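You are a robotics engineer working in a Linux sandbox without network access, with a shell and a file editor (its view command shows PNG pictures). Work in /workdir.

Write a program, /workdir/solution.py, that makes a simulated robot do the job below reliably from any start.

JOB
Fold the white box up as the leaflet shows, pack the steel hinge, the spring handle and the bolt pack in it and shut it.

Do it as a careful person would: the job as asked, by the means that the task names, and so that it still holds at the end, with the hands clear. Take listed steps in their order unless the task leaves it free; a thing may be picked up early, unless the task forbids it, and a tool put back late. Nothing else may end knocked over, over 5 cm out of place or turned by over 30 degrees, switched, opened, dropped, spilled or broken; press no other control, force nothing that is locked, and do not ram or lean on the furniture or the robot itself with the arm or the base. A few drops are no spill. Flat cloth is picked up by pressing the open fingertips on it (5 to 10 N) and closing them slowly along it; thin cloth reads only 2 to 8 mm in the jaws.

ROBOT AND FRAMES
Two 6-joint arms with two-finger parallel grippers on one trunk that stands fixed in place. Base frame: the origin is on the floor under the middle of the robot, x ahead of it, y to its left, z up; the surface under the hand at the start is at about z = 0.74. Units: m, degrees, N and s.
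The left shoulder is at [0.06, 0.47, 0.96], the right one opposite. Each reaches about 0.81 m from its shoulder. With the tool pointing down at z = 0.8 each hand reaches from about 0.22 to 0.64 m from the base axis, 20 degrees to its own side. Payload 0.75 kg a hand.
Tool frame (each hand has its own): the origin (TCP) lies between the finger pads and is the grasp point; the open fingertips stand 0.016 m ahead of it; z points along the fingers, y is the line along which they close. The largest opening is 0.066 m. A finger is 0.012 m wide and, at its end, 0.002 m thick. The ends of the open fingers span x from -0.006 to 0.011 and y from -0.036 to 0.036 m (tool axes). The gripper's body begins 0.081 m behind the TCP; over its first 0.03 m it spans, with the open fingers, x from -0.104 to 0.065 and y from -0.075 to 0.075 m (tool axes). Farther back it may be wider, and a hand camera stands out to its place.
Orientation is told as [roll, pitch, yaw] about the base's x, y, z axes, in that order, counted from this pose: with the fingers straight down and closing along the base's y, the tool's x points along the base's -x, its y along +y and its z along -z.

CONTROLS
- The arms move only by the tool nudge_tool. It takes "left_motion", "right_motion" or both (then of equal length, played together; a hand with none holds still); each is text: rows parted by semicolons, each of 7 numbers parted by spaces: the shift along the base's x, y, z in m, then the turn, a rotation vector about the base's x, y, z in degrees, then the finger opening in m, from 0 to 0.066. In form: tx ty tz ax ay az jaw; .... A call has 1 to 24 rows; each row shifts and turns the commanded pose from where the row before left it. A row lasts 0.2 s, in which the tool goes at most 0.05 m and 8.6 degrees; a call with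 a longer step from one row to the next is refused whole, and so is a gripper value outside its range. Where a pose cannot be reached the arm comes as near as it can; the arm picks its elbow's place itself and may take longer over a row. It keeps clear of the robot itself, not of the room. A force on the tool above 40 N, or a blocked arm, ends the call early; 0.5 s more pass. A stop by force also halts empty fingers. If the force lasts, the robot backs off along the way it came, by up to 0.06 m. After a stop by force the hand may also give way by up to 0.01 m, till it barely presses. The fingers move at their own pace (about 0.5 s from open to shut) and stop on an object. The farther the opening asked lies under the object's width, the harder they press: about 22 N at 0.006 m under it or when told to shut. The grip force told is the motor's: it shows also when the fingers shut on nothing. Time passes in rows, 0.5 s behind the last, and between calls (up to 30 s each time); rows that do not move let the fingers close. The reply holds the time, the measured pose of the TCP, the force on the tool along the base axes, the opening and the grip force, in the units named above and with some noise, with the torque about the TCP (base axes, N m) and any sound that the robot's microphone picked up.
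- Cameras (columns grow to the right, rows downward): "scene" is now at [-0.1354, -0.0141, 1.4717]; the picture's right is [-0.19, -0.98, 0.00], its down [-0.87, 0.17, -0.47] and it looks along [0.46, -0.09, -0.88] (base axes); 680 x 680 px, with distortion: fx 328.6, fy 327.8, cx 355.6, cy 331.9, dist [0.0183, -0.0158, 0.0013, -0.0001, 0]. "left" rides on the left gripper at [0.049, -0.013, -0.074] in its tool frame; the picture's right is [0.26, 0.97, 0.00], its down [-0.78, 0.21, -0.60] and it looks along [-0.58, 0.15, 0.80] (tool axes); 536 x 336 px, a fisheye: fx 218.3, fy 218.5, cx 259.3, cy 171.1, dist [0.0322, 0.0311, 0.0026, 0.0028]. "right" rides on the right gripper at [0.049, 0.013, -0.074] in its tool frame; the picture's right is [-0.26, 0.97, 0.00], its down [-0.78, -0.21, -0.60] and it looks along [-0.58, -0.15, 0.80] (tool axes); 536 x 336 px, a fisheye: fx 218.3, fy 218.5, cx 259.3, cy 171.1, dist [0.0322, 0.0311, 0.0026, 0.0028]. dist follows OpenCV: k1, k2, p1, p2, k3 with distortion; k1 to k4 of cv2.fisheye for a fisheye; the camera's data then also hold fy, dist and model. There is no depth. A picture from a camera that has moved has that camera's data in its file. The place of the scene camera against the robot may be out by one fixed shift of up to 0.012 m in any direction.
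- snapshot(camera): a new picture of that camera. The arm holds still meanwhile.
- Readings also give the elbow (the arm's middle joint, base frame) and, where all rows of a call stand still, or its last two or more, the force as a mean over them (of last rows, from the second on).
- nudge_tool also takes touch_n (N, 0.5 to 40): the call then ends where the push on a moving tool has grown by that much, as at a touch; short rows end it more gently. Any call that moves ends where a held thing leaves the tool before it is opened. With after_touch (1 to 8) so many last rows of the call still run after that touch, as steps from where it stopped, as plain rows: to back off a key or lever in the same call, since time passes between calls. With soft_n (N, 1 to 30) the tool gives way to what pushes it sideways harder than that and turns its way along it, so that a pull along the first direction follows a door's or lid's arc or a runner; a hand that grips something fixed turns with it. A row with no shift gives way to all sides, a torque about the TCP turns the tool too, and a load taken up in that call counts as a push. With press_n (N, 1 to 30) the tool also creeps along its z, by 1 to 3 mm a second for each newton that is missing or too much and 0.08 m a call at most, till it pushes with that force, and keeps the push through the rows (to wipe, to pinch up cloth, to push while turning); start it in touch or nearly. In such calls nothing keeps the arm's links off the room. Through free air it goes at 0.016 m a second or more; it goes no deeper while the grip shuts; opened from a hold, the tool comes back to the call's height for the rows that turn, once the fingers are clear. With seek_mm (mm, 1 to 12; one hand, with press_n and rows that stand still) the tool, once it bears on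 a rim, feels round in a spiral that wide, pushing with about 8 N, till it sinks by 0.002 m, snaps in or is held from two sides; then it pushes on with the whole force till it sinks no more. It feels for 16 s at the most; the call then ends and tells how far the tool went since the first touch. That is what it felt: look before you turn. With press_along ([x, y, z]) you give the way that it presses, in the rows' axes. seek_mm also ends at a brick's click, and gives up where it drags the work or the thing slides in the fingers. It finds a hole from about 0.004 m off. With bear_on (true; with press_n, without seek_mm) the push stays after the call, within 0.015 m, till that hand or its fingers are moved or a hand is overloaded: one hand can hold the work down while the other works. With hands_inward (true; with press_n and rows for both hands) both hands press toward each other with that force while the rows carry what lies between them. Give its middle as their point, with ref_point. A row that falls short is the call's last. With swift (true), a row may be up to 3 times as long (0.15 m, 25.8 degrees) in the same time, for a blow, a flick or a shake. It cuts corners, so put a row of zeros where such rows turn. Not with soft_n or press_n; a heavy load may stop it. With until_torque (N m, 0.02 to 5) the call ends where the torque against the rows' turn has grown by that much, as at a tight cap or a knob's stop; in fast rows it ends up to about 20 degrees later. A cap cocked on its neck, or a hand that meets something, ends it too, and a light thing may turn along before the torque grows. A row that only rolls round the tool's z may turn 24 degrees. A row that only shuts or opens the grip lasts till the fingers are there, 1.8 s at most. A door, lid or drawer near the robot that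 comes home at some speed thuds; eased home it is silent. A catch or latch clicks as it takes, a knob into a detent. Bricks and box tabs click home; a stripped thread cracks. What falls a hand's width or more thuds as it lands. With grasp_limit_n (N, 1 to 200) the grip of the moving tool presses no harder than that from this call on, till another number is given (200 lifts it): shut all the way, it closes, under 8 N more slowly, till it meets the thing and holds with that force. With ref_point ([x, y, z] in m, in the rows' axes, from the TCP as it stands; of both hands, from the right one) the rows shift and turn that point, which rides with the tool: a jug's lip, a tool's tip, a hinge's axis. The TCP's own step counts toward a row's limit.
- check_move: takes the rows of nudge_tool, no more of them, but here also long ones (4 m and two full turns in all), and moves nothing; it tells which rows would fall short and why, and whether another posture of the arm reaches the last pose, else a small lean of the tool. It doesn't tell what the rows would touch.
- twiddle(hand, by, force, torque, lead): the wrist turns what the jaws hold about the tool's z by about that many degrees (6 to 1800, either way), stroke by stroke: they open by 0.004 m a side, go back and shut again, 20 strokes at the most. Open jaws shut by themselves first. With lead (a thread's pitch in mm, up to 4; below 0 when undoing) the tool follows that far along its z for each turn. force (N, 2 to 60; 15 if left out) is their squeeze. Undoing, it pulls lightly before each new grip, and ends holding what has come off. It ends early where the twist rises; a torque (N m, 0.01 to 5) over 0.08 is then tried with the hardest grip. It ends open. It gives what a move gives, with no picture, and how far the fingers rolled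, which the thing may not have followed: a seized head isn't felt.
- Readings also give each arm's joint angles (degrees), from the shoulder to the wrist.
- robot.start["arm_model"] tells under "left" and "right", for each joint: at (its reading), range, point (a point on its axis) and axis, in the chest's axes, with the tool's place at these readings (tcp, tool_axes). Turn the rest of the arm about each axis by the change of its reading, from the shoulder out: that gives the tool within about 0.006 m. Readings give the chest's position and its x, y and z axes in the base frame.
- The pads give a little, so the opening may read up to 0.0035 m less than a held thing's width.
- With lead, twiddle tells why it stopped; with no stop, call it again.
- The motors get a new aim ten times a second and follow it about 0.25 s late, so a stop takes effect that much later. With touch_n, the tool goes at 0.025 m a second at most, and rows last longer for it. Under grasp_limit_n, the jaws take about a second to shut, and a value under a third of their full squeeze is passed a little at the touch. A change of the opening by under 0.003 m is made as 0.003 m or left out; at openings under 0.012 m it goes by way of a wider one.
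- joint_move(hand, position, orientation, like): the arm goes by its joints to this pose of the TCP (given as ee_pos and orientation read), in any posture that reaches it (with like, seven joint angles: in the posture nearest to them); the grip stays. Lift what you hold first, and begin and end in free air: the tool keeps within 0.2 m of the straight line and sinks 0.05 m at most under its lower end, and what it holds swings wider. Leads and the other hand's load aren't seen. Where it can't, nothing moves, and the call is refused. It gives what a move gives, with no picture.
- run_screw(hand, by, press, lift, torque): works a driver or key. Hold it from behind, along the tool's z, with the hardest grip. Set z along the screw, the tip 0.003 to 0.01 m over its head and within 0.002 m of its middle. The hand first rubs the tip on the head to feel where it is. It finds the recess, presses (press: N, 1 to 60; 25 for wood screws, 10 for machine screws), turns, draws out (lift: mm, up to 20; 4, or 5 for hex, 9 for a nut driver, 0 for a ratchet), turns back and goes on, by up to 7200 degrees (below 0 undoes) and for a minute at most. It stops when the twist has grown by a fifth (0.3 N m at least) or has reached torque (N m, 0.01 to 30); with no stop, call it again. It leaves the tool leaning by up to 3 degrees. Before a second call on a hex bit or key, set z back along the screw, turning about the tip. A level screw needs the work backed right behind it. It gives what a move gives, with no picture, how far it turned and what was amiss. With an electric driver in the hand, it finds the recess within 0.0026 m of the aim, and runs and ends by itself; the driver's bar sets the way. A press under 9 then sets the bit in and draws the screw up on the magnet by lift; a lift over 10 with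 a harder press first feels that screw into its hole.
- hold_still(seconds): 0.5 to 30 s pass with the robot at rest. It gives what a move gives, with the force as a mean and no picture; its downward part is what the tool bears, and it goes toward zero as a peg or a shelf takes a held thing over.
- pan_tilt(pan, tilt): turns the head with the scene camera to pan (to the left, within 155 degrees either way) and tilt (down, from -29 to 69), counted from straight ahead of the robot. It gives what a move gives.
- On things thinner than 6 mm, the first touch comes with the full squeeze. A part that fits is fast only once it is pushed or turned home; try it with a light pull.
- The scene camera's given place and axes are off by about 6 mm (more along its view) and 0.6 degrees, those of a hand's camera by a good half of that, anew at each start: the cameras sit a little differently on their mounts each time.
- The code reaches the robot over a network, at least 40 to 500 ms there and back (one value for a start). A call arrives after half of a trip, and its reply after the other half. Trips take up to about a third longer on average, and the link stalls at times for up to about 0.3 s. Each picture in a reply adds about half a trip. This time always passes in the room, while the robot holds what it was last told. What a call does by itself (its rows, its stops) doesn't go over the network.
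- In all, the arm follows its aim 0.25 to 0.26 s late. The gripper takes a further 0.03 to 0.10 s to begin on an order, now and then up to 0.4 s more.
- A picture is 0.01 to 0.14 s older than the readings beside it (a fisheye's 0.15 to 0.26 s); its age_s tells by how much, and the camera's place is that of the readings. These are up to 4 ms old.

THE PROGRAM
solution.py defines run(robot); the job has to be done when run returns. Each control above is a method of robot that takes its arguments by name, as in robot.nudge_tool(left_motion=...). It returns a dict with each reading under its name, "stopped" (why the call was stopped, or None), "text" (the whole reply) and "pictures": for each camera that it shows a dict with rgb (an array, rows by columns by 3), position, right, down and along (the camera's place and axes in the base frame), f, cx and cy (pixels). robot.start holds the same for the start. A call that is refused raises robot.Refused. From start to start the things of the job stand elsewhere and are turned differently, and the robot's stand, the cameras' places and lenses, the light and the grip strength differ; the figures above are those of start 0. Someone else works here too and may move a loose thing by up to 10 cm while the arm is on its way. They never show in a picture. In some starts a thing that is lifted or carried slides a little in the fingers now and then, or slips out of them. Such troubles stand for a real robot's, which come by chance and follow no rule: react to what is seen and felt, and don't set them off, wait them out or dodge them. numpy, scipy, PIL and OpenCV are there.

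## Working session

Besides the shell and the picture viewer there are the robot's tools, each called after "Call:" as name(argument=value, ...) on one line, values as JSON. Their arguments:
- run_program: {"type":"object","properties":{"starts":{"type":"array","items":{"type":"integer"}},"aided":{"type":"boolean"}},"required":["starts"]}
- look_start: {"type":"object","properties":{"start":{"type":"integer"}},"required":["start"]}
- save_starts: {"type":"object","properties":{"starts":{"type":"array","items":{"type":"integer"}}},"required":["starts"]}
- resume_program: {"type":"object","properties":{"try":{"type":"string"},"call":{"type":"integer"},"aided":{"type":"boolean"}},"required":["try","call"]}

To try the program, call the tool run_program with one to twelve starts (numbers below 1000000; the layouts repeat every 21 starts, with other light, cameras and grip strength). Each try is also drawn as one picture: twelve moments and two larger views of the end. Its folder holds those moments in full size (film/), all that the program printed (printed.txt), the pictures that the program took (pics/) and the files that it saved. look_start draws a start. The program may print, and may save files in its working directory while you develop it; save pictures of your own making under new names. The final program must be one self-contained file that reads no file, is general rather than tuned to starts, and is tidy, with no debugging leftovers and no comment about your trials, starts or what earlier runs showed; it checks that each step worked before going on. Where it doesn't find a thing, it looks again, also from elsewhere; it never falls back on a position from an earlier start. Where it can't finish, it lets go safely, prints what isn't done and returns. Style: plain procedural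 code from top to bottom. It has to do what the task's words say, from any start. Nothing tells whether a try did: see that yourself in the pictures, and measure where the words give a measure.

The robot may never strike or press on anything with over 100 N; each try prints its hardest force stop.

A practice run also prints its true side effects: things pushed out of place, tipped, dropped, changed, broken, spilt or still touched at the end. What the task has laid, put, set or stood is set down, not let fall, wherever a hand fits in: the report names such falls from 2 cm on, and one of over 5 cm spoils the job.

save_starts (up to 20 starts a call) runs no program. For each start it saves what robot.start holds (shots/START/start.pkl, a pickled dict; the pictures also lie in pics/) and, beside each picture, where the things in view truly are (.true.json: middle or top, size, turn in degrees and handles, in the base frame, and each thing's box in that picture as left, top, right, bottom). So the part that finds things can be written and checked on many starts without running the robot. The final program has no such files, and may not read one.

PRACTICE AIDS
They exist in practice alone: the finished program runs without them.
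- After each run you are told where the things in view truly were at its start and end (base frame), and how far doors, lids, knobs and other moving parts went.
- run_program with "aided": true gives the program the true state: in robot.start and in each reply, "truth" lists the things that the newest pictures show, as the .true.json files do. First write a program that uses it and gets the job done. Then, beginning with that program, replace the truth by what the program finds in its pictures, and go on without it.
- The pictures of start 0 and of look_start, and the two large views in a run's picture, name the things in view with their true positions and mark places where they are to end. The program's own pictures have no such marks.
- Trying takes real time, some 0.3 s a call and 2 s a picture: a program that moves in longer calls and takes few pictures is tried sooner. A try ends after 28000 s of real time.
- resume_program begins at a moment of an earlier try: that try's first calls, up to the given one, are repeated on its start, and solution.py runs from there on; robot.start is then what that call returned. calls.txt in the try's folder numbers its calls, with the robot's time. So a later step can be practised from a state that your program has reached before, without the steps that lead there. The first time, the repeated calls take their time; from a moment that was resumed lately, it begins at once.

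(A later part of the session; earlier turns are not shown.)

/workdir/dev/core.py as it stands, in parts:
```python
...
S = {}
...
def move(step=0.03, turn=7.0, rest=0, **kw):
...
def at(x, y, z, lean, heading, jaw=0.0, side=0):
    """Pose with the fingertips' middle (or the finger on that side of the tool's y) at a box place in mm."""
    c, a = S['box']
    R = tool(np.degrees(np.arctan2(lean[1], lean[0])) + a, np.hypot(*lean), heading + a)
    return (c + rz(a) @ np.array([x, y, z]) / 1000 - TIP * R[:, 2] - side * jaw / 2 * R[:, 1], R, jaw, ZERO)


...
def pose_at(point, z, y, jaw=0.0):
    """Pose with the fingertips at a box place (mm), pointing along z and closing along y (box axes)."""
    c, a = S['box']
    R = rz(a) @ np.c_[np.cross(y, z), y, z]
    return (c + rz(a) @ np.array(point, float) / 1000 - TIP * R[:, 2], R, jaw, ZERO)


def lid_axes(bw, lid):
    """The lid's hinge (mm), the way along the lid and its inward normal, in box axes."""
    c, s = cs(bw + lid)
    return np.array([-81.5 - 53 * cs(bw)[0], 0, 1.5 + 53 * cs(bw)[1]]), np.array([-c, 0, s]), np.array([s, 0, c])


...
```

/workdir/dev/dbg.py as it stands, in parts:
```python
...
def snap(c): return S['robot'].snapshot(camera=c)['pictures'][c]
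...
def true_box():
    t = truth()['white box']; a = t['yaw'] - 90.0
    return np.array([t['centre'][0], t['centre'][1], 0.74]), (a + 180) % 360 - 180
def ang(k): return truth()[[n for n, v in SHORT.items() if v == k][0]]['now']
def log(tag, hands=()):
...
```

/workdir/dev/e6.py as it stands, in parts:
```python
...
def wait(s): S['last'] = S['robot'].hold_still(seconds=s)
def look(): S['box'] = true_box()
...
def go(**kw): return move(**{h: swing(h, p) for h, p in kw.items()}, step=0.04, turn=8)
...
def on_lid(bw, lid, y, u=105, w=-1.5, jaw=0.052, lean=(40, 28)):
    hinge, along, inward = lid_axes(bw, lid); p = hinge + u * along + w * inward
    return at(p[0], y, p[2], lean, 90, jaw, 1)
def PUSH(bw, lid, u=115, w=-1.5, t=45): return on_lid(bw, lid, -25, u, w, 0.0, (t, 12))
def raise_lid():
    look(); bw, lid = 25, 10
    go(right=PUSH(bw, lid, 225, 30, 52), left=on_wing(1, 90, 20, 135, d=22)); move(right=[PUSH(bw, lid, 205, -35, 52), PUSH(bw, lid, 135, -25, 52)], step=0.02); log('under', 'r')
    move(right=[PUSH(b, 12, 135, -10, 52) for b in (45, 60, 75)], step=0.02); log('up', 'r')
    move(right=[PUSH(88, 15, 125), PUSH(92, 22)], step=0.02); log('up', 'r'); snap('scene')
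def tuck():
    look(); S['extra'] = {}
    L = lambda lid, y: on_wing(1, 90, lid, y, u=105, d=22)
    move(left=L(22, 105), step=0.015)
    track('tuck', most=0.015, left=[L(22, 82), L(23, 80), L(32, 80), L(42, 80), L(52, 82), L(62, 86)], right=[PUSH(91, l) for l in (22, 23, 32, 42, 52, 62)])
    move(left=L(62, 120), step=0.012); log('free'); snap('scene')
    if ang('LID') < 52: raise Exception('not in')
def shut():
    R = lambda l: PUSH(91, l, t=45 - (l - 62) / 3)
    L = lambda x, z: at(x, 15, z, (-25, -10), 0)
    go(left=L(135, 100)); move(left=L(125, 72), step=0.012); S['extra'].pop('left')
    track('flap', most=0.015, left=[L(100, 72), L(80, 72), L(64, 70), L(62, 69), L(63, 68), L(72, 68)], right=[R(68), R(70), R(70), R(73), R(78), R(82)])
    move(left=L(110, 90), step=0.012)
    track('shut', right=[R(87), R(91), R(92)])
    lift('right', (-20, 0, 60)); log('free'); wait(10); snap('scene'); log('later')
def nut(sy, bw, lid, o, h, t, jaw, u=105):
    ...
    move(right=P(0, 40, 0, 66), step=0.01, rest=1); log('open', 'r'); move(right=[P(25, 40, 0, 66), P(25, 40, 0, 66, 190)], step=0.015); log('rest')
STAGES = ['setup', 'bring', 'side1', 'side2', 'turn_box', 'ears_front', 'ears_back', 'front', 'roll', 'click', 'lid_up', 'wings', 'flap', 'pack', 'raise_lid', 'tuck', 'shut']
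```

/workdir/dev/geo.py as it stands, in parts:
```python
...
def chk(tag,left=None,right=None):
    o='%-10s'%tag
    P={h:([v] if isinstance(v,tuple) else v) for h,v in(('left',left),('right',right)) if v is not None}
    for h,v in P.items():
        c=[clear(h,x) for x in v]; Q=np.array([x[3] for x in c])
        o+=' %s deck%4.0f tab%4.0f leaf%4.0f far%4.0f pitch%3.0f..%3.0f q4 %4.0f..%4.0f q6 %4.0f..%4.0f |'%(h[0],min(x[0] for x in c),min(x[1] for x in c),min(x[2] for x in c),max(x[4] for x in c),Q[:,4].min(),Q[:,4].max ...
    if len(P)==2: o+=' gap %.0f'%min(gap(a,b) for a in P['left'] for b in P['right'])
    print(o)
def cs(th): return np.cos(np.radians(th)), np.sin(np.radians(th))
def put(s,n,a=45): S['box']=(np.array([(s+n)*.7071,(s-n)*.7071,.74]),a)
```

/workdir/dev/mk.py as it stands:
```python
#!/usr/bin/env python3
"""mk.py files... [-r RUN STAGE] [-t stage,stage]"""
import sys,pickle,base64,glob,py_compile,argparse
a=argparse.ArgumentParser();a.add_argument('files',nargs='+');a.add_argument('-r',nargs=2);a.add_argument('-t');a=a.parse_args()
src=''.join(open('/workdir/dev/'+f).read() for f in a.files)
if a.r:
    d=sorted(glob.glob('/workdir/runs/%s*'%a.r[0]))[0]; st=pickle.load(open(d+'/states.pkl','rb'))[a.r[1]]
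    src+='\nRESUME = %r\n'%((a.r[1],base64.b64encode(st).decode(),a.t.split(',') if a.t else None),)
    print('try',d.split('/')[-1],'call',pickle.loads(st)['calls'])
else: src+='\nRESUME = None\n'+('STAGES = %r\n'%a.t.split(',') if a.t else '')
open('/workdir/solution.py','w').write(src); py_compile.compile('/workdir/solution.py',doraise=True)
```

```bash
cd /workdir/dev
python3 - <<'E'
s=open('e6.py').read()
i=s.index("def PUSH"); j=s.index("def nut")
s=s[:i]+"""def PUSH(bw, lid, u=115, w=-1.5, t=45): return on_lid(bw, lid, -25, u, w, 0.0, (t, 12))
def corner(sy, bw, lid, o, w=0, u=105, t=22, jaw=66):
    hinge, along, inward = lid_axes(bw, lid); side = np.array([0, sy, 0])
    psi = (180 - bw - lid - (5 if sy > 0 else 38))
    across, deep = side * cs(t)[0] + inward * cs(t)[1], inward * cs(t)[0] - side * cs(t)[1]
    d = (jaw * cs(t)[1] - 1.5 - w) / cs(t)[0] - 6 * cs(psi)[1]
    return pose_at(hinge + u * along + (82.5 + o) * side + d * deep - jaw / 2 * across, cs(psi)[0] * deep - cs(psi)[1] * along, -across, jaw / 1000)
def raise_lid():
    look(); bw, lid = 25, 10
    go(right=PUSH(bw, lid, 225, 30, 52), left=corner(1, 90, 22, 60, 40)); move(right=[PUSH(bw, lid, 205, -35, 52), PUSH(bw, lid, 135, -25, 52)], step=0.02); log('under', 'r')
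    move(right=[PUSH(b, 12, 135, -10, 52) for b in (45, 60, 75)], step=0.02); log('up', 'r')
    move(right=[PUSH(88, 15, 125), PUSH(92, 22)], step=0.02); log('up', 'r'); wait(4)
    move(right=PUSH(75, 14, w=-25), step=0.02); log('rest'); snap('scene')
def tuck():
    look(); both = lambda *L: dict(left=[corner(1, *k) for k in L], right=[corner(-1, *k) for k in L])
    go(right=corner(-1, 75, 14, 35, 25)); move(right=[corner(-1, 75, 14, 35), corner(-1, 88, 18, 35)], step=0.015); move(left=corner(1, 88, 18, 35, 40), step=0.02)
    for k in ((88, 18, 35), (88, 18, 5), (88, 18, -22), (91, 26, -22), (91, 34, -22), (91, 42, -22), (91, 52, -20), (91, 62, -10)):
        move(**both(k), step=0.01); log('tuck', 'lr')
    move(**both((91, 62, 20, 5), (91, 62, 30, 40)), step=0.012); log('free'); snap('scene')
    if ang('LID') < 48: raise Exception('not in')
"""+s[j:]
open('e6.py','w').write(s)
E
cat > g6.py <<'E'
from geo import *
exec(open('e6.py').read())
put(.283,.272,74)
for k in ((75,14,35,25),(88,18,35),(88,18,2),(91,40,2),(91,62,2),(91,62,30,40)): chk(str(k),corner(1,*k),corner(-1,*k))
chk('p',corner(1,90,22,60,40),[PUSH(92,22),PUSH(75,14,w=-25)])
E
python3 g6.py
```

```text
(75, 14, 35, 25) l deck  92 tab 234 leaf 392 far 620 pitch106..106 q4   -4..  -4 q6  -59.. -59 | r deck 234 tab 181 leaf 215 far 464 pitch 56.. 56 q4   44..  44 q6  -92.. -92 | gap 73
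(88, 18, 35) l deck 109 tab 230 leaf 419 far 555 pitch 80.. 80 q4   -8..  -8 q6  -59.. -59 | r deck 246 tab 176 leaf 243 far 517 pitch 61.. 61 q4   43..  43 q6  -79.. -79 | gap 68
(88, 18, 2) l deck 136 tab 230 leaf 393 far 576 pitch 84.. 84 q4   -8..  -8 q6  -62.. -62 | r deck 216 tab 176 leaf 270 far 496 pitch 57.. 57 q4   44..  44 q6  -79.. -79 | gap 13
(91, 40, 2) l deck 123 tab 201 leaf 406 far 517 pitch 63.. 63 q4  -15.. -15 q6  -53.. -53 | r deck 222 tab 150 leaf 266 far 532 pitch 61.. 61 q4   46..  46 q6  -69.. -69 | gap 20
(91, 62, 2) l deck  99 tab 160 leaf 406 far 483 pitch 52.. 52 q4  -22.. -22 q6  -40.. -40 | r deck 219 tab 115 leaf 259 far 542 pitch 58.. 58 q4   49..  49 q6  -63.. -63 | gap 20
(91, 62, 30, 40) l deck  86 tab 195 leaf 447 far 476 pitch 57.. 57 q4  -22.. -22 q6  -36.. -36 | r deck 255 tab 150 leaf 228 far 558 pitch 66.. 66 q4   46..  46 q6  -60.. -60 | gap 107
p          l deck  82 tab 240 leaf 446 far 549 pitch 79.. 79 q4  -10.. -10 q6  -52.. -52 | r deck 187 tab 173 leaf 247 far 453 pitch 41.. 44 q4   58..  63 q6  -86.. -74 | gap 40
```

```bash
cd /workdir/dev; sed -i 's/psi = (180 - bw - lid - (5 if sy > 0 else 38))/psi = min(68, 186 - bw - lid) if sy > 0 else 126 - bw - lid; u += 5 * sy/' e6.py; cat > g6.py <<'E'
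from geo import *
exec(open('e6.py').read())
put(.283,.272,74)
for k in ((88,18,35),(88,18,2),(88,18,-22),(91,40,-22),(91,62,-10),(91,62,30,40)): chk(str(k),corner(1,*k),corner(-1,*k))
chk('p',corner(1,90,22,60,40),[PUSH(92,22),PUSH(75,14,w=-25),corner(-1,75,14,35,25)])
E
python3 g6.py;  ./mk.py core.py dbg.py e6.py -r 038 tuck -t raise_lid,tuck
```

```text
(88, 18, 35) l deck 112 tab 235 leaf 422 far 557 pitch 81.. 81 q4   -9..  -9 q6  -58.. -58 | r deck 238 tab 144 leaf 198 far 487 pitch 58.. 58 q4   66..  66 q6 -100..-100 | gap 82
(88, 18, 2) l deck 139 tab 235 leaf 395 far 578 pitch 86.. 86 q4   -9..  -9 q6  -62.. -62 | r deck 209 tab 144 leaf 225 far 465 pitch 54.. 54 q4   69..  69 q6 -103..-103 | gap 24
(88, 18, -22) l deck 158 tab 235 leaf 375 far 594 pitch 91.. 91 q4   -9..  -9 q6  -65.. -65 | r deck 189 tab 144 leaf 245 far 449 pitch 52.. 52 q4   71..  71 q6 -105..-105 | gap -4
(91, 40, -22) l deck 150 tab 197 leaf 389 far 515 pitch 57.. 57 q4   -3..  -3 q6  -65.. -65 | r deck 191 tab 118 leaf 247 far 479 pitch 52.. 52 q4   74..  74 q6  -95.. -95 | gap 14
(91, 62, -10) l deck 117 tab 157 leaf 399 far 467 pitch 41.. 41 q4   -9..  -9 q6  -54.. -54 | r deck 195 tab  85 leaf 238 far 493 pitch 48.. 48 q4   78..  78 q6  -91.. -91 | gap 8
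(91, 62, 30, 40) l deck  91 tab 193 leaf 450 far 448 pitch 45.. 45 q4  -12.. -12 q6  -46.. -46 | r deck 252 tab 120 leaf 198 far 515 pitch 55.. 55 q4   70..  70 q6  -84.. -84 | gap 109
p          l deck  86 tab 241 leaf 449 far 539 pitch 74.. 74 q4   -6..  -6 q6  -54.. -54 | r deck 187 tab 149 leaf 171 far 453 pitch 41.. 57 q4   58..  66 q6 -114.. -74 | gap 41
try 038_start5 call 197
```

```bash
cd /workdir/dev; sed -i 's/cs(psi)\[1\] \* along, -across, jaw/cs(psi)[1] * along, across, jaw/; s/return at(p\[0\], y, p\[2\], lean, 90, jaw, 1)/return at(p[0], y, p[2], lean, -90, jaw, 1)/' e6.py; python3 g6.py;  ./mk.py core.py dbg.py e6.py -r 038 tuck -t raise_lid,tuck
```

```text
(88, 18, 35) l deck 112 tab 226 leaf 422 far 557 pitch 81.. 81 q4   -9..  -9 q6  122.. 122 | r deck 238 tab 125 leaf 187 far 487 pitch 58.. 58 q4   66..  66 q6   80..  80 | gap 82
(88, 18, 2) l deck 139 tab 226 leaf 395 far 578 pitch 86.. 86 q4   -9..  -9 q6  118.. 118 | r deck 209 tab 125 leaf 214 far 465 pitch 54.. 54 q4   69..  69 q6   77..  77 | gap 24
(88, 18, -22) l deck 158 tab 226 leaf 375 far 594 pitch 91.. 91 q4   -9..  -9 q6  115.. 115 | r deck 189 tab 125 leaf 234 far 449 pitch 52.. 52 q4   71..  71 q6   75..  75 | gap 10
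(91, 40, -22) l deck 150 tab 207 leaf 389 far 515 pitch 57.. 57 q4   -3..  -3 q6  115.. 115 | r deck 191 tab  96 leaf 247 far 479 pitch 52.. 52 q4   74..  74 q6   85..  85 | gap 14
(91, 62, -10) l deck 117 tab 163 leaf 399 far 467 pitch 41.. 41 q4   -9..  -9 q6  126.. 126 | r deck 195 tab  62 leaf 238 far 493 pitch 48.. 48 q4   78..  78 q6   89..  89 | gap 8
(91, 62, 30, 40) l deck  91 tab 199 leaf 450 far 448 pitch 45.. 45 q4  -12.. -12 q6  134.. 134 | r deck 252 tab  98 leaf 198 far 515 pitch 55.. 55 q4   70..  70 q6   96..  96 | gap 109
p          l deck  86 tab 242 leaf 449 far 539 pitch 74.. 74 q4   -6..  -6 q6  126.. 126 | r deck 178 tab 132 leaf 150 far 453 pitch 41.. 57 q4   58..  66 q6   66.. 106 | gap 41
try 038_start5 call 197
```

Call:
resume_program(try="038_start5", call=197, aided=true)

```text
start 5: the program ran to its end; ended at 486 s after 21 calls; force stops 0; side effects: kit hinge on the floor; kit handle on the floor; kit bolts on the floor; picture: runs/049_start5/film.png
truly, at the start (base frame, m): white box middle [0.398, -0.147, 0.742], turned 136.0 degrees; steel hinge middle [0.549, 0.127, 0.749], turned -122.0 degrees; white box inside top [0.397, -0.148, 0.743], turned 136.0 degrees; spring handle middle [0.584, 0.012, 0.752], turned -151.0 degrees; bolt pack middle [0.63, -0.174, 0.75], turned -111.0 degrees; white box left back ear middle [0.404, -0.303, 0.741], turned to 0.0 degrees (shut 90.0, open 0.0); white box left side middle [0.479, -0.226, 0.742], turned to 0.0 degrees (shut 90.0, open 0.0); white box back wall middle [0.322, -0.225, 0.741], turned to 0.0 degrees (shut 90.0, open 0.0); white box left lid wing middle [0.322, -0.372, 0.741], turned to 0.0 degrees (shut 90.0, open 0.0); leaflet middle [0.504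, -0.495, 0.873], turned -136.0 degrees; white box lid middle [0.251, -0.298, 0.741], turned to 0.0 degrees (shut 90.0, open 0.0); white box right front ear middle [0.392, 0.009, 0.742], turned to -0.0 degrees (shut 90.0, open 0.0); white box right side middle [0.317, -0.068, 0.742], turned to -0.0 degrees (shut 90.0, open 0.0); white box left front ear middle [0.554, -0.149, 0.742], turned to -0.0 degrees (shut 90.0, open 0.0); white box right back ear middle [0.242, -0.145, 0.741], turned to 0.0 degrees (shut 90.0, open 0.0); white box front wall middle [0.474, -0.07, 0.742], turned to -0.0 degrees (shut 90.0, open 0.0)
truly, at the end (base frame, m): white box middle [0.286, 0.287, 0.072], turned 175.0 degrees; steel hinge middle [0.165, 0.524, 0.009], turned 117.0 degrees; white box inside top [0.286, 0.289, 0.071], turned 175.0 degrees; spring handle middle [0.305, 0.241, 0.012], turned 171.0 degrees; bolt pack middle [0.158, 0.245, 0.01], turned 124.0 degrees
truly, parts that move: white box left back ear turns from 90 (shut) to 0 (open) degrees: 0 at the start, 0 to 87.9 on the way, 85.4 at the end; white box left side turns from 90 (shut) to 0 (open) degrees: 0 at the start, 0 to 88.7 on the way, 88.7 at the end; white box back wall turns from 90 (shut) to 0 (open) degrees: 0 at the start, 0 to 68.8 on the way, 20.2 at the end; white box left lid wing turns from 90 (shut) to 0 (open) degrees: 0 at the start, 0 to 62.3 on the way, 62.3 at the end; white box lid turns from 90 (shut) to 0 (open) degrees: 0 at the start, 0 to 19.6 on the way, 9 at the end; white box right front ear turns from 90 (shut) to 0 (open) degrees: -0 at the start, -0 to -0 on the way, -0 at the end; white box right side turns from 90 (shut) to 0 (open) degrees: -0 at the start, -0 to 90.5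 on the way, 90.5 at the end; white box left front ear turns from 90 (shut) to 0 (open) degrees: -0 at the start, -0 to -0 on the way, -0 at the end
1 up      s282 n271 a74 |RS90 LS89 RB89 LB88 FW90 WT80 IW99 BW69 LID17 LW60 RW58 FL54 | r -115,-28,182 e -3,-2,-5 F -5,3,0 j0
202 up      s291 n204 a110 TILT1 |RS90 LS89 RB88 LB88 FW90 WT80 IW99 BW67 LID20 LW60 RW46 FL49 | r -113,-24,155 e -6,-2,-5 F -2,5,2 j0
204 rest    s290 n204 a110 |RS90 LS89 RB88 LB86 FW90 WT80 IW99 BW51 LID15 LW60 RW52 FL49
   !! 208 ['heard: thud, thud']
209 tuck    s405 n-1 a85 TILT166 |RS90 LS89 RB87 LB85 FW90 WT80 IW99 BW20 LID9 LW62 RW52 FL49 | l -299,-30,157 e -3,0,-1 F -11,-5,-0 j66 | r -250,-147,143 e -20,27,-5 F -5,5,3 j66
210 tuck    s405 n-1 a85 TILT166 |RS90 LS89 RB87 LB85 FW90 WT80 IW99 BW20 LID9 LW62 RW52 FL49 | l -287,-59,161 e -3,-1,2 F 9,4,-1 j66 | r -245,-144,140 e -4,2,-9 F 5,-5,-2 j66
211 tuck    s405 n-1 a85 TILT166 |RS90 LS89 RB87 LB85 FW90 WT80 IW99 BW20 LID9 LW62 RW52 FL49 | l -285,-67,160 e -12,15,1 F 5,8,-1 j65 | r -257,-129,138 e -4,-8,-10 F 11,-13,-2 j65
212 tuck    s405 n-1 a85 TILT166 |RS90 LS89 RB87 LB85 FW90 WT80 IW99 BW20 LID9 LW62 RW52 FL49 | l -265,-60,151 e -12,13,1 F -9,-1,-0 j66 | r -240,-121,132 e -6,-9,-7 F -7,5,1 j66
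213 tuck    s405 n-1 a85 TILT166 |RS90 LS89 RB87 LB85 FW90 WT80 IW99 BW20 LID9 LW62 RW52 FL49 | l -248,-61,143 e -8,7,2 F -7,-5,-1 j66 | r -230,-115,123 e -6,-7,-8 F -9,8,0 j66
214 tuck    s405 n-1 a85 TILT166 |RS90 LS89 RB87 LB85 FW90 WT80 IW99 BW20 LID9 LW62 RW52 FL49 | l -231,-65,132 e -1,-2,1 F -7,-5,-2 j66 | r -216,-103,112 e -1,-1,-7 F -8,7,1 j66
215 tuck    s405 n-1 a85 TILT166 |RS90 LS89 RB87 LB85 FW90 WT80 IW99 BW20 LID9 LW62 RW52 FL49 | l -222,-58,117 e -2,-2,1 F -7,-4,-2 j66 | r -207,-98,90 e -3,1,-14 F 1,-0,-1 j66
   !! 216 ['right hand out of reach, approached as far as the arm can: row 1 (row 1: joint 2 at its end (1 is at the shoulder); short by 0.007 m and 1.0 degrees)']
216 tuck    s405 n-1 a85 TILT166 |RS90 LS89 RB87 LB85 FW90 WT80 IW99 BW20 LID9 LW62 RW52 FL49 | l -220,-53,111 e 0,0,0 F -5,-4,-2 j66 | r -207,-98,90 e 0,0,0 F -3,2,-0 j66
   !! 217 ['right hand out of reach, approached as far as the arm can: row 1 (row 1: joint 2 at its end (1 is at the shoulder); short by 0.01 m and 1.0 degrees)']
217 free    s405 n-1 a85 TILT166 |RS90 LS89 RB87 LB85 FW90 WT80 IW99 BW20 LID9 LW62 RW52 FL49
Traceback (most recent call last):
  File "solution.py", line 278, in run
    globals()[name]()
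    ~~~~~~~~~~~~~~~^^
  File "solution.py", line 476, in tuck
    if ang('LID') < 48: raise Exception('not in')
                        ^^^^^^^^^^^^^^^^^^^^^^^^^
Exception: not in
```

```bash
cd /workdir/dev; python3 - <<'E'
s=open('e6.py').read()
s=s.replace("left=corner(1, 90, 22, 60, 40)); move(right=[PUSH(bw","left=corner(1, 88, 18, 125, 25)); move(right=[PUSH(bw")
s=s.replace("move(left=corner(1, 88, 18, 35, 40), step=0.02)","log('in', 'r'); move(left=corner(1, 88, 18, 35, 25), step=0.02)")
s=s.replace("move(**both(k), step=0.01); log('tuck', 'lr')","move(**both(k), step=0.01); log('tuck', 'lr'); assert np.linalg.norm(true_box()[0] - S['box'][0]) < 0.03")
open('e6.py','w').write(s)
E
./mk.py core.py dbg.py e6.py -r 038 tuck -t raise_lid,tuck
```

```text
try 038_start5 call 197
```

Call:
resume_program(try="038_start5", call=197, aided=true)

```text
start 5: the program ran to its end; ended at 486 s after 21 calls; force stops 0; side effects: none; picture: runs/050_start5/film.png
truly, at the start (base frame, m): white box middle [0.398, -0.147, 0.742], turned 136.0 degrees; steel hinge middle [0.549, 0.127, 0.749], turned -122.0 degrees; white box inside top [0.397, -0.148, 0.743], turned 136.0 degrees; spring handle middle [0.584, 0.012, 0.752], turned -151.0 degrees; bolt pack middle [0.63, -0.174, 0.75], turned -111.0 degrees; white box left back ear middle [0.404, -0.303, 0.741], turned to 0.0 degrees (shut 90.0, open 0.0); white box left side middle [0.479, -0.226, 0.742], turned to 0.0 degrees (shut 90.0, open 0.0); white box back wall middle [0.322, -0.225, 0.741], turned to 0.0 degrees (shut 90.0, open 0.0); white box left lid wing middle [0.322, -0.372, 0.741], turned to 0.0 degrees (shut 90.0, open 0.0); leaflet middle [0.504, -0.495, 0.873], turned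 -136.0 degrees; white box lid middle [0.251, -0.298, 0.741], turned to 0.0 degrees (shut 90.0, open 0.0); white box right front ear middle [0.392, 0.009, 0.742], turned to -0.0 degrees (shut 90.0, open 0.0); white box right side middle [0.317, -0.068, 0.742], turned to -0.0 degrees (shut 90.0, open 0.0); white box left front ear middle [0.554, -0.149, 0.742], turned to -0.0 degrees (shut 90.0, open 0.0); white box right back ear middle [0.242, -0.145, 0.741], turned to 0.0 degrees (shut 90.0, open 0.0); white box front wall middle [0.474, -0.07, 0.742], turned to -0.0 degrees (shut 90.0, open 0.0)
truly, at the end (base frame, m): white box middle [0.396, 0.008, 0.741], turned 167.0 degrees; steel hinge middle [0.359, -0.009, 0.752], turned 76.0 degrees; white box inside top [0.396, 0.006, 0.743], turned 167.0 degrees; spring handle middle [0.406, 0.039, 0.755], turned 166.0 degrees; bolt pack middle [0.428, -0.03, 0.753], turned -104.0 degrees; white box left lid wing middle [0.477, -0.012, 0.817], turned to 86.8 degrees (shut 90.0, open 0.0); white box right lid wing middle [0.315, 0.024, 0.817], turned to 88.6 degrees (shut 90.0, open 0.0); white box lid middle [0.393, -0.007, 0.833], turned to 59.4 degrees (shut 90.0, open 0.0); white box left side middle [0.481, -0.011, 0.768], turned to 88.7 degrees (shut 90.0, open 0.0); white box left back ear middle [0.435, -0.081, 0.769], turned to 90.0 degrees (shut 90.0, open 0.0); white box lid flap middle [0.412, 0.077, 0.862], turned to 54.3 degrees (shut 90.0, open 0.0); white box right side middle [0.312, 0.027, 0.768], turned to 90.4 degrees (shut 90.0, open 0.0); white box back wall middle [0.378, -0.071, 0.768], turned to 90.4 degrees (shut 90.0, open 0.0); white box wall top middle [0.414, 0.085, 0.795], turned to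 80.1 degrees (shut 90.0, open 0.0); white box right back ear middle [0.324, -0.056, 0.768], turned to 90.0 degrees (shut 90.0, open 0.0); white box inner wall middle [0.413, 0.081, 0.77], turned to 99.0 degrees (shut 90.0, open 0.0)
truly, parts that move: white box left back ear turns from 90 (shut) to 0 (open) degrees: 0 at the start, 0 to 90 on the way, 90 at the end; white box left side turns from 90 (shut) to 0 (open) degrees: 0 at the start, 0 to 88.7 on the way, 88.7 at the end; white box back wall turns from 90 (shut) to 0 (open) degrees: 0 at the start, 0 to 90.5 on the way, 90.4 at the end; white box left lid wing turns from 90 (shut) to 0 (open) degrees: 0 at the start, 0 to 103.9 on the way, 86.8 at the end; white box lid turns from 90 (shut) to 0 (open) degrees: 0 at the start, 0 to 61.5 on the way, 59.4 at the end; white box right front ear turns from 90 (shut) to 0 (open) degrees: -0 at the start, -0 to -0 on the way, -0 at the end; white box right side turns from 90 (shut) to 0 (open) degrees: -0 at the start, -0 to 90.5 on the way, 90.4 at the end; white box left front ear turns from 90 (shut) to 0 (open) degrees: -0 at the start, -0 to -0 on the way, -0 at the end
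200 under   s283 n272 a74 |RS90 LS89 RB86 LB83 FW90 WT80 IW99 BW25 LID10 LW60 RW60 FL54 | r -255,-25,78 e -1,-0,-2 F -2,2,2 j0
201 up      s283 n272 a74 |RS90 LS89 RB89 LB88 FW90 WT80 IW99 BW69 LID18 LW60 RW60 FL54 | r -114,-26,182 e -2,-1,-5 F -4,3,-0 j0
202 up      s283 n272 a74 |RS90 LS89 RB90 LB90 FW90 WT80 IW99 BW90 LID24 LW60 RW60 FL54 | r -36,-28,157 e -2,-3,-3 F -4,2,2 j0
204 rest    s283 n272 a74 |RS90 LS89 RB88 LB88 FW90 WT80 IW99 BW67 LID16 LW60 RW60 FL54
207 in      s283 n272 a74 |RS90 LS89 RB90 LB89 FW90 WT80 IW99 BW87 LID18 LW60 RW60 FL54 | r -50,-79,143 e -3,-1,-5 F -5,4,1 j66
209 tuck    s283 n272 a74 |RS90 LS89 RB90 LB89 FW90 WT80 IW99 BW87 LID18 LW60 RW60 FL54 | l -50,81,158 e -2,1,-0 F -9,-8,0 j66 | r -49,-79,143 e -2,-1,-5 F -5,5,1 j66
210 tuck    s283 n272 a74 |RS90 LS89 RB89 LB89 FW90 WT80 IW99 BW85 LID19 LW73 RW84 FL54 | l -56,58,160 e -8,8,2 F 8,10,-1 j66 | r -54,-61,143 e -7,-12,-5 F 2,-8,-2 j66
211 tuck    s284 n274 a76 |RS90 LS89 RB89 LB89 FW90 WT80 IW99 BW80 LID23 LW94 RW116 FL54 | l -64,49,160 e -18,22,2 F 10,17,1 j66 | r -64,-50,143 e -17,-32,-5 F 1,-11,-2 j66
212 tuck    s283 n276 a77 |RS90 LS89 RB90 LB89 FW90 WT80 IW99 BW87 LID26 LW102 RW117 FL54 | l -39,48,149 e -17,20,-1 F -7,0,-0 j66 | r -39,-48,138 e -15,-31,-1 F -5,-2,3 j66
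213 tuck    s282 n276 a77 |RS90 LS89 RB90 LB90 FW90 WT80 IW99 BW89 LID32 LW103 RW117 FL54 | l -24,46,141 e -16,19,-0 F -6,2,1 j66 | r -25,-48,130 e -13,-31,-0 F -6,-4,4 j66
214 tuck    s282 n276 a78 |RS90 LS89 RB90 LB89 FW90 WT80 IW99 BW88 LID43 LW104 RW118 FL54 | l -11,44,129 e -15,18,-2 F -5,2,-0 j66 | r -15,-49,119 e -13,-32,-1 F -5,-3,4 j66
215 tuck    s282 n278 a78 |RS90 LS89 RB90 LB90 FW90 WT80 IW99 BW88 LID54 LW104 RW120 FL54 | l 5,44,111 e -12,15,-4 F -6,3,-2 j66 | r -2,-48,104 e -12,-30,-1 F -5,-4,4 j66
216 tuck    s284 n276 a78 |RS90 LS89 RB90 LB90 FW90 WT80 IW99 BW90 LID62 LW103 RW118 FL54 | l 18,44,95 e -8,7,-2 F -6,-2,-5 j66 | r 8,-48,88 e -7,-19,0 F -4,-2,4 j66
217 free    s286 n274 a77 |RS90 LS89 RB90 LB90 FW90 WT80 IW99 BW90 LID60 LW87 RW89 FL54
```

```bash
cd /workdir/dev; python3 - <<'E'
s=open('e6.py').read()
i=s.index("def shut"); j=s.index("def nut") if s.index("def nut")>s.index("def shut") else None
print(i,j, s.index("def nut"))
E
grep -n "^def " e6.py | tail -14
```

```text
135:def flap():
142:def over(xy, z, heading, lean, jaw):
145:def fetch(h, name, width, z, spot, heading, lean=22):
154:def pack():
163:def on_wing(sy, bw, lid, y, u=114, d=30):
166:def track(tag, gain=0.7, most=0.025, step=0.012, **paths):
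173:def on_lid(bw, lid, y, u=105, w=-1.5, jaw=0.052, lean=(40, 28)):
176:def PUSH(bw, lid, u=115, w=-1.5, t=45): return on_lid(bw, lid, -25, u, w, 0.0, (t, 12))
177:def corner(sy, bw, lid, o, w=0, u=105, t=22, jaw=66):
183:def raise_lid():
189:def tuck():
196:def nut(sy, bw, lid, o, h, t, jaw, u=105):
200:def anchor():
204:def flatten(sy=-1):Traceback (most recent call last):
  File "<stdin>", line 2, in <module>
ValueError: substring not found
```

```bash
cd /workdir/dev; python3 - <<'E'
s=open('e6.py').read()
i=s.index("def nut"); j=s.index("STAGES = [")
s=s[:i]+"""def nose(lid, o, w=0, t=22, jaw=66):
    hinge, along, inward = lid_axes(90, lid); side = np.array([0, 1, 0])
    across, deep = along * cs(t)[0] + inward * cs(t)[1], inward * cs(t)[0] - along * cs(t)[1]
    d = (jaw * cs(t)[1] - 1.5 - w) / cs(t)[0]
    return pose_at(hinge + (153 + o) * along + 10 * side + d * deep - jaw / 2 * across, cs(15)[0] * deep - cs(15)[1] * side, across, jaw / 1000)
def shut():
    look(); STOP = lambda x, z=22: at(x, -10, z, (30, 15), -90)
    go(right=STOP(-125, 70), left=nose(60, 42, 50)); move(right=[STOP(-110), STOP(-88)], left=nose(60, 42, 14), step=0.012); log('stop', 'lr')
    for k, x in (((60, 42, 2), -86), ((61, 22), -82), ((62, 0), -76), ((64, -18), -70), ((70, -20), -70), ((76, -20), -70), ((80, -12), -74), ((80, 12), -86)):
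        move(left=nose(*k), right=STOP(x), step=0.008); log('flap', 'lr')
    move(left=nose(80, 15, 40), right=STOP(-120, 60), step=0.012); log('free'); snap('scene')
    if ang('LID') < 74: raise Exception('flap not in')
def press():
    look(); P = lambda z: at(45, 0, z, (-10, -15), 0)
    go(left=P(110)); move(left=[P(80), P(60)], step=0.008); log('press', 'l')
    move(left=P(52), step=0.005, rest=2); log('press', 'l'); move(left=P(42), step=0.005, rest=2); log('press', 'l'); move(left=P(32), step=0.005, rest=2); log('press', 'l'); wait(8)
    move(left=P(120), step=0.015); log('free'); wait(20); snap('scene'); snap('left'); log('later')
"""+s[j:]
open('e6.py','w').write(s)
E
cat > g6.py <<'E'
from geo import *
exec(open('e6.py').read())
put(.286,.274,77)
chk('p',[nose(60,42,50),nose(62,-18),nose(80,-12)],[at(x,-10,22,(30,15),-90) for x in (-125,-70)])
E
python3 g6.py; ./mk.py core.py dbg.py e6.py -r 050 end -t shut,press
```

```text
p          l deck 132 tab 120 leaf 375 far 539 pitch 39.. 74 q4  -17..  -1 q6   43..  52 | r deck 142 tab  57 leaf 198 far 462 pitch 41.. 42 q4   48..  53 q6   97.. 107 | gap 44
try 050_start5 call 218
```

Call:
resume_program(try="050_start5", call=218, aided=true)

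```text
start 5: the program ran to its end; ended at 541 s after 23 calls; force stops 0; side effects: none; picture: runs/051_start5/film.png
truly, at the start (base frame, m): white box middle [0.398, -0.147, 0.742], turned 136.0 degrees; steel hinge middle [0.549, 0.127, 0.749], turned -122.0 degrees; white box inside top [0.397, -0.148, 0.743], turned 136.0 degrees; spring handle middle [0.584, 0.012, 0.752], turned -151.0 degrees; bolt pack middle [0.63, -0.174, 0.75], turned -111.0 degrees; white box left back ear middle [0.404, -0.303, 0.741], turned to 0.0 degrees (shut 90.0, open 0.0); white box left side middle [0.479, -0.226, 0.742], turned to 0.0 degrees (shut 90.0, open 0.0); white box back wall middle [0.322, -0.225, 0.741], turned to 0.0 degrees (shut 90.0, open 0.0); white box left lid wing middle [0.322, -0.372, 0.741], turned to 0.0 degrees (shut 90.0, open 0.0); leaflet middle [0.504, -0.495, 0.873], turned -136.0 degrees; white box lid middle [0.251, -0.298, 0.741], turned to 0.0 degrees (shut 90.0, open 0.0); white box right front ear middle [0.392, 0.009, 0.742], turned to -0.0 degrees (shut 90.0, open 0.0); white box right side middle [0.317, -0.068, 0.742], turned to -0.0 degrees (shut 90.0, open 0.0); white box left front ear middle [0.554, -0.149, 0.742], turned to -0.0 degrees (shut 90.0, open 0.0); white box right back ear middle [0.242, -0.145, 0.741], turned to 0.0 degrees (shut 90.0, open 0.0); white box front wall middle [0.474, -0.07, 0.742], turned to -0.0 degrees (shut 90.0, open 0.0)
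truly, at the end (base frame, m): white box inside top [0.4, 0.011, 0.743], turned 169.0 degrees; white box back wall middle [0.384, -0.069, 0.768], turned to 87.8 degrees (shut 90.0, open 0.0); white box left back ear middle [0.441, -0.076, 0.768], turned to 89.5 degrees (shut 90.0, open 0.0); white box wall top middle [0.415, 0.089, 0.795], turned to 80.1 degrees (shut 90.0, open 0.0); white box right back ear middle [0.329, -0.054, 0.768], turned to 89.5 degrees (shut 90.0, open 0.0); white box lid middle [0.399, 0.005, 0.791], turned to 94.7 degrees (shut 90.0, open 0.0); white box inner wall middle [0.414, 0.086, 0.77], turned to 99.0 degrees (shut 90.0, open 0.0); white box lid flap middle [0.413, 0.081, 0.766], turned to 85.1 degrees (shut 90.0, open 0.0); white box front wall middle [0.415, 0.093, 0.768], turned to 89.6 degrees (shut 90.0, open 0.0); white box right lid wing middle [0.318, 0.023, 0.771], turned to 88.1 degrees (shut 90.0, open 0.0); white box right side middle [0.315, 0.029, 0.768], turned to 90.3 degrees (shut 90.0, open 0.0); white box left lid wing middle [0.48, -0.008, 0.771], turned to 88.0 degrees (shut 90.0, open 0.0); white box left side middle [0.485, -0.004, 0.768], turned to 89.7 degrees (shut 90.0, open 0.0); leaflet middle [0.504, -0.495, 0.873], turned -136.0 degrees
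truly, parts that move: white box left back ear turns from 90 (shut) to 0 (open) degrees: 0 at the start, 0 to 90 on the way, 89.5 at the end; white box left side turns from 90 (shut) to 0 (open) degrees: 0 at the start, 0 to 89.7 on the way, 89.7 at the end; white box back wall turns from 90 (shut) to 0 (open) degrees: 0 at the start, 0 to 90.5 on the way, 87.8 at the end; white box left lid wing turns from 90 (shut) to 0 (open) degrees: 0 at the start, 0 to 103.9 on the way, 88 at the end; white box lid turns from 90 (shut) to 0 (open) degrees: 0 at the start, 0 to 94.8 on the way, 94.7 at the end; white box right front ear turns from 90 (shut) to 0 (open) degrees: -0 at the start, -0 to -0 on the way, -0 at the end; white box right side turns from 90 (shut) to 0 (open) degrees: -0 at the start, -0 to 90.5 on the way, 90.3 at the end; white box left front ear turns from 90 (shut) to 0 (open) degrees: -0 at the start, -0 to -0 on the way, -0 at the end
221 stop    s286 n274 a77 |RS90 LS89 RB90 LB90 FW90 WT80 IW99 BW90 LID58 LW87 RW88 | l 53,10,140 e -3,1,2 F -1,-0,2 j66 | r -89,-9,17 e -1,1,-5 F -5,4,2 j0
222 flap    s286 n274 a77 |RS90 LS89 RB90 LB90 FW90 WT80 IW99 BW90 LID58 LW87 RW88 | l 55,10,128 e -3,-0,3 F -1,1,3 j66 | r -89,-10,16 e -3,0,-6 F -6,4,2 j0
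223 flap    s288 n274 a78 |RS90 LS89 RB90 LB90 FW90 WT80 IW99 BW90 LID60 LW87 RW88 | l 41,6,114 e 1,-4,4 F 5,4,2 j66 | r -90,-9,16 e -5,-1,-6 F -8,4,2 j0
224 flap    s290 n273 a78 |RS90 LS89 RB90 LB90 FW90 WT80 IW99 BW89 LID63 LW87 RW88 | l 25,3,102 e 5,-8,4 F 10,6,2 j66 | r -90,-12,14 e -9,-4,-8 F -10,4,2 j0
225 flap    s294 n276 a77 |RS90 LS89 RB89 LB89 FW90 WT80 IW99 BW85 LID69 LW87 RW88 | l 17,1,96 e 15,-14,9 F 15,9,10 j66 | r -91,-11,11 e -15,-7,-11 F -14,4,0 j0
226 flap    s295 n278 a77 |RS90 LS89 RB89 LB89 FW90 WT80 IW99 BW85 LID73 LW87 RW88 | l 20,0,87 e 17,-17,11 F 2,-5,5 j66 | r -92,-10,10 e -15,-8,-11 F -14,4,3 j0
227 flap    s295 n278 a77 |RS90 LS89 RB89 LB89 FW90 WT80 IW99 BW86 LID77 LW87 RW88 | l 23,-0,76 e 17,-18,10 F 5,-3,5 j66 | r -91,-10,10 e -15,-8,-11 F -14,4,2 j0
228 flap    s294 n276 a78 |RS90 LS89 RB89 LB89 FW90 WT80 IW99 BW86 LID80 LW87 RW88 | l 24,-0,71 e 10,-15,9 F -1,-7,1 j66 | r -91,-7,12 e -10,-4,-10 F 0,-4,-5 j0
229 flap    s292 n269 a79 |RS90 LS89 RB90 LB89 FW90 WT80 IW99 BW88 LID78 LW87 RW88 | l 32,5,73 e -3,-3,7 F -5,-6,-1 j66 | r -96,-5,17 e -1,3,-5 F 5,-4,-3 j0
230 free    s292 n269 a79 |RS90 LS89 RB89 LB89 FW90 WT80 IW99 BW87 LID78 LW87 RW88
233 press   s292 n269 a79 |RS90 LS89 RB90 LB90 FW90 WT80 IW99 BW88 LID90 LW88 RW88 | l 44,-3,63 e -1,-2,3 F 1,1,5 j0
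234 press   s292 n269 a79 |RS90 LS89 RB90 LB90 FW90 WT80 IW99 BW88 LID93 LW88 RW88 | l 44,-3,56 e -1,-3,4 F 0,-0,5 j0
235 press   s292 n269 a79 |RS90 LS90 RB90 LB90 FW90 WT80 IW99 BW88 LID95 LW88 RW88 | l 43,-4,52 e -2,-4,10 F 3,3,14 j0
236 press   s291 n273 a79 |RS90 LS90 RB90 LB90 FW90 WT80 IW99 BW88 LID95 LW88 RW88 | l 44,-4,52 e -4,-6,20 F 10,11,24 j0
238 free    s291 n274 a79 |RS90 LS90 RB90 LB90 FW90 WT80 IW99 BW88 LID95 LW88 RW88
241 later   s291 n274 a79 |RS90 LS90 RB90 LB90 FW90 WT80 IW99 BW88 LID95 LW88 RW88 FL85
```

```bash
cd /workdir; ls runs/051_start5/pics; python3 - <<'E'
import cv2,glob,numpy as np
f=sorted(glob.glob('/workdir/runs/051_start5/pics/*.png'))
a=cv2.imread([x for x in f if 'scene' in x][-1]); b=cv2.imread([x for x in f if 'left' in x][-1])
a=cv2.resize(a[200:400,180:480],None,fx=2.5,fy=2.5,interpolation=cv2.INTER_CUBIC); b=cv2.resize(b[::-1,::-1],(798,500))
cv2.imwrite('/workdir/dev/m.png',np.hstack([a,b]))
E
```

```text
270_scene.json
270_scene.png
271_scene.json
271_scene.png
283_scene.json
283_scene.png
293_scene.json
293_scene.png
294_left.json
294_left.png
```

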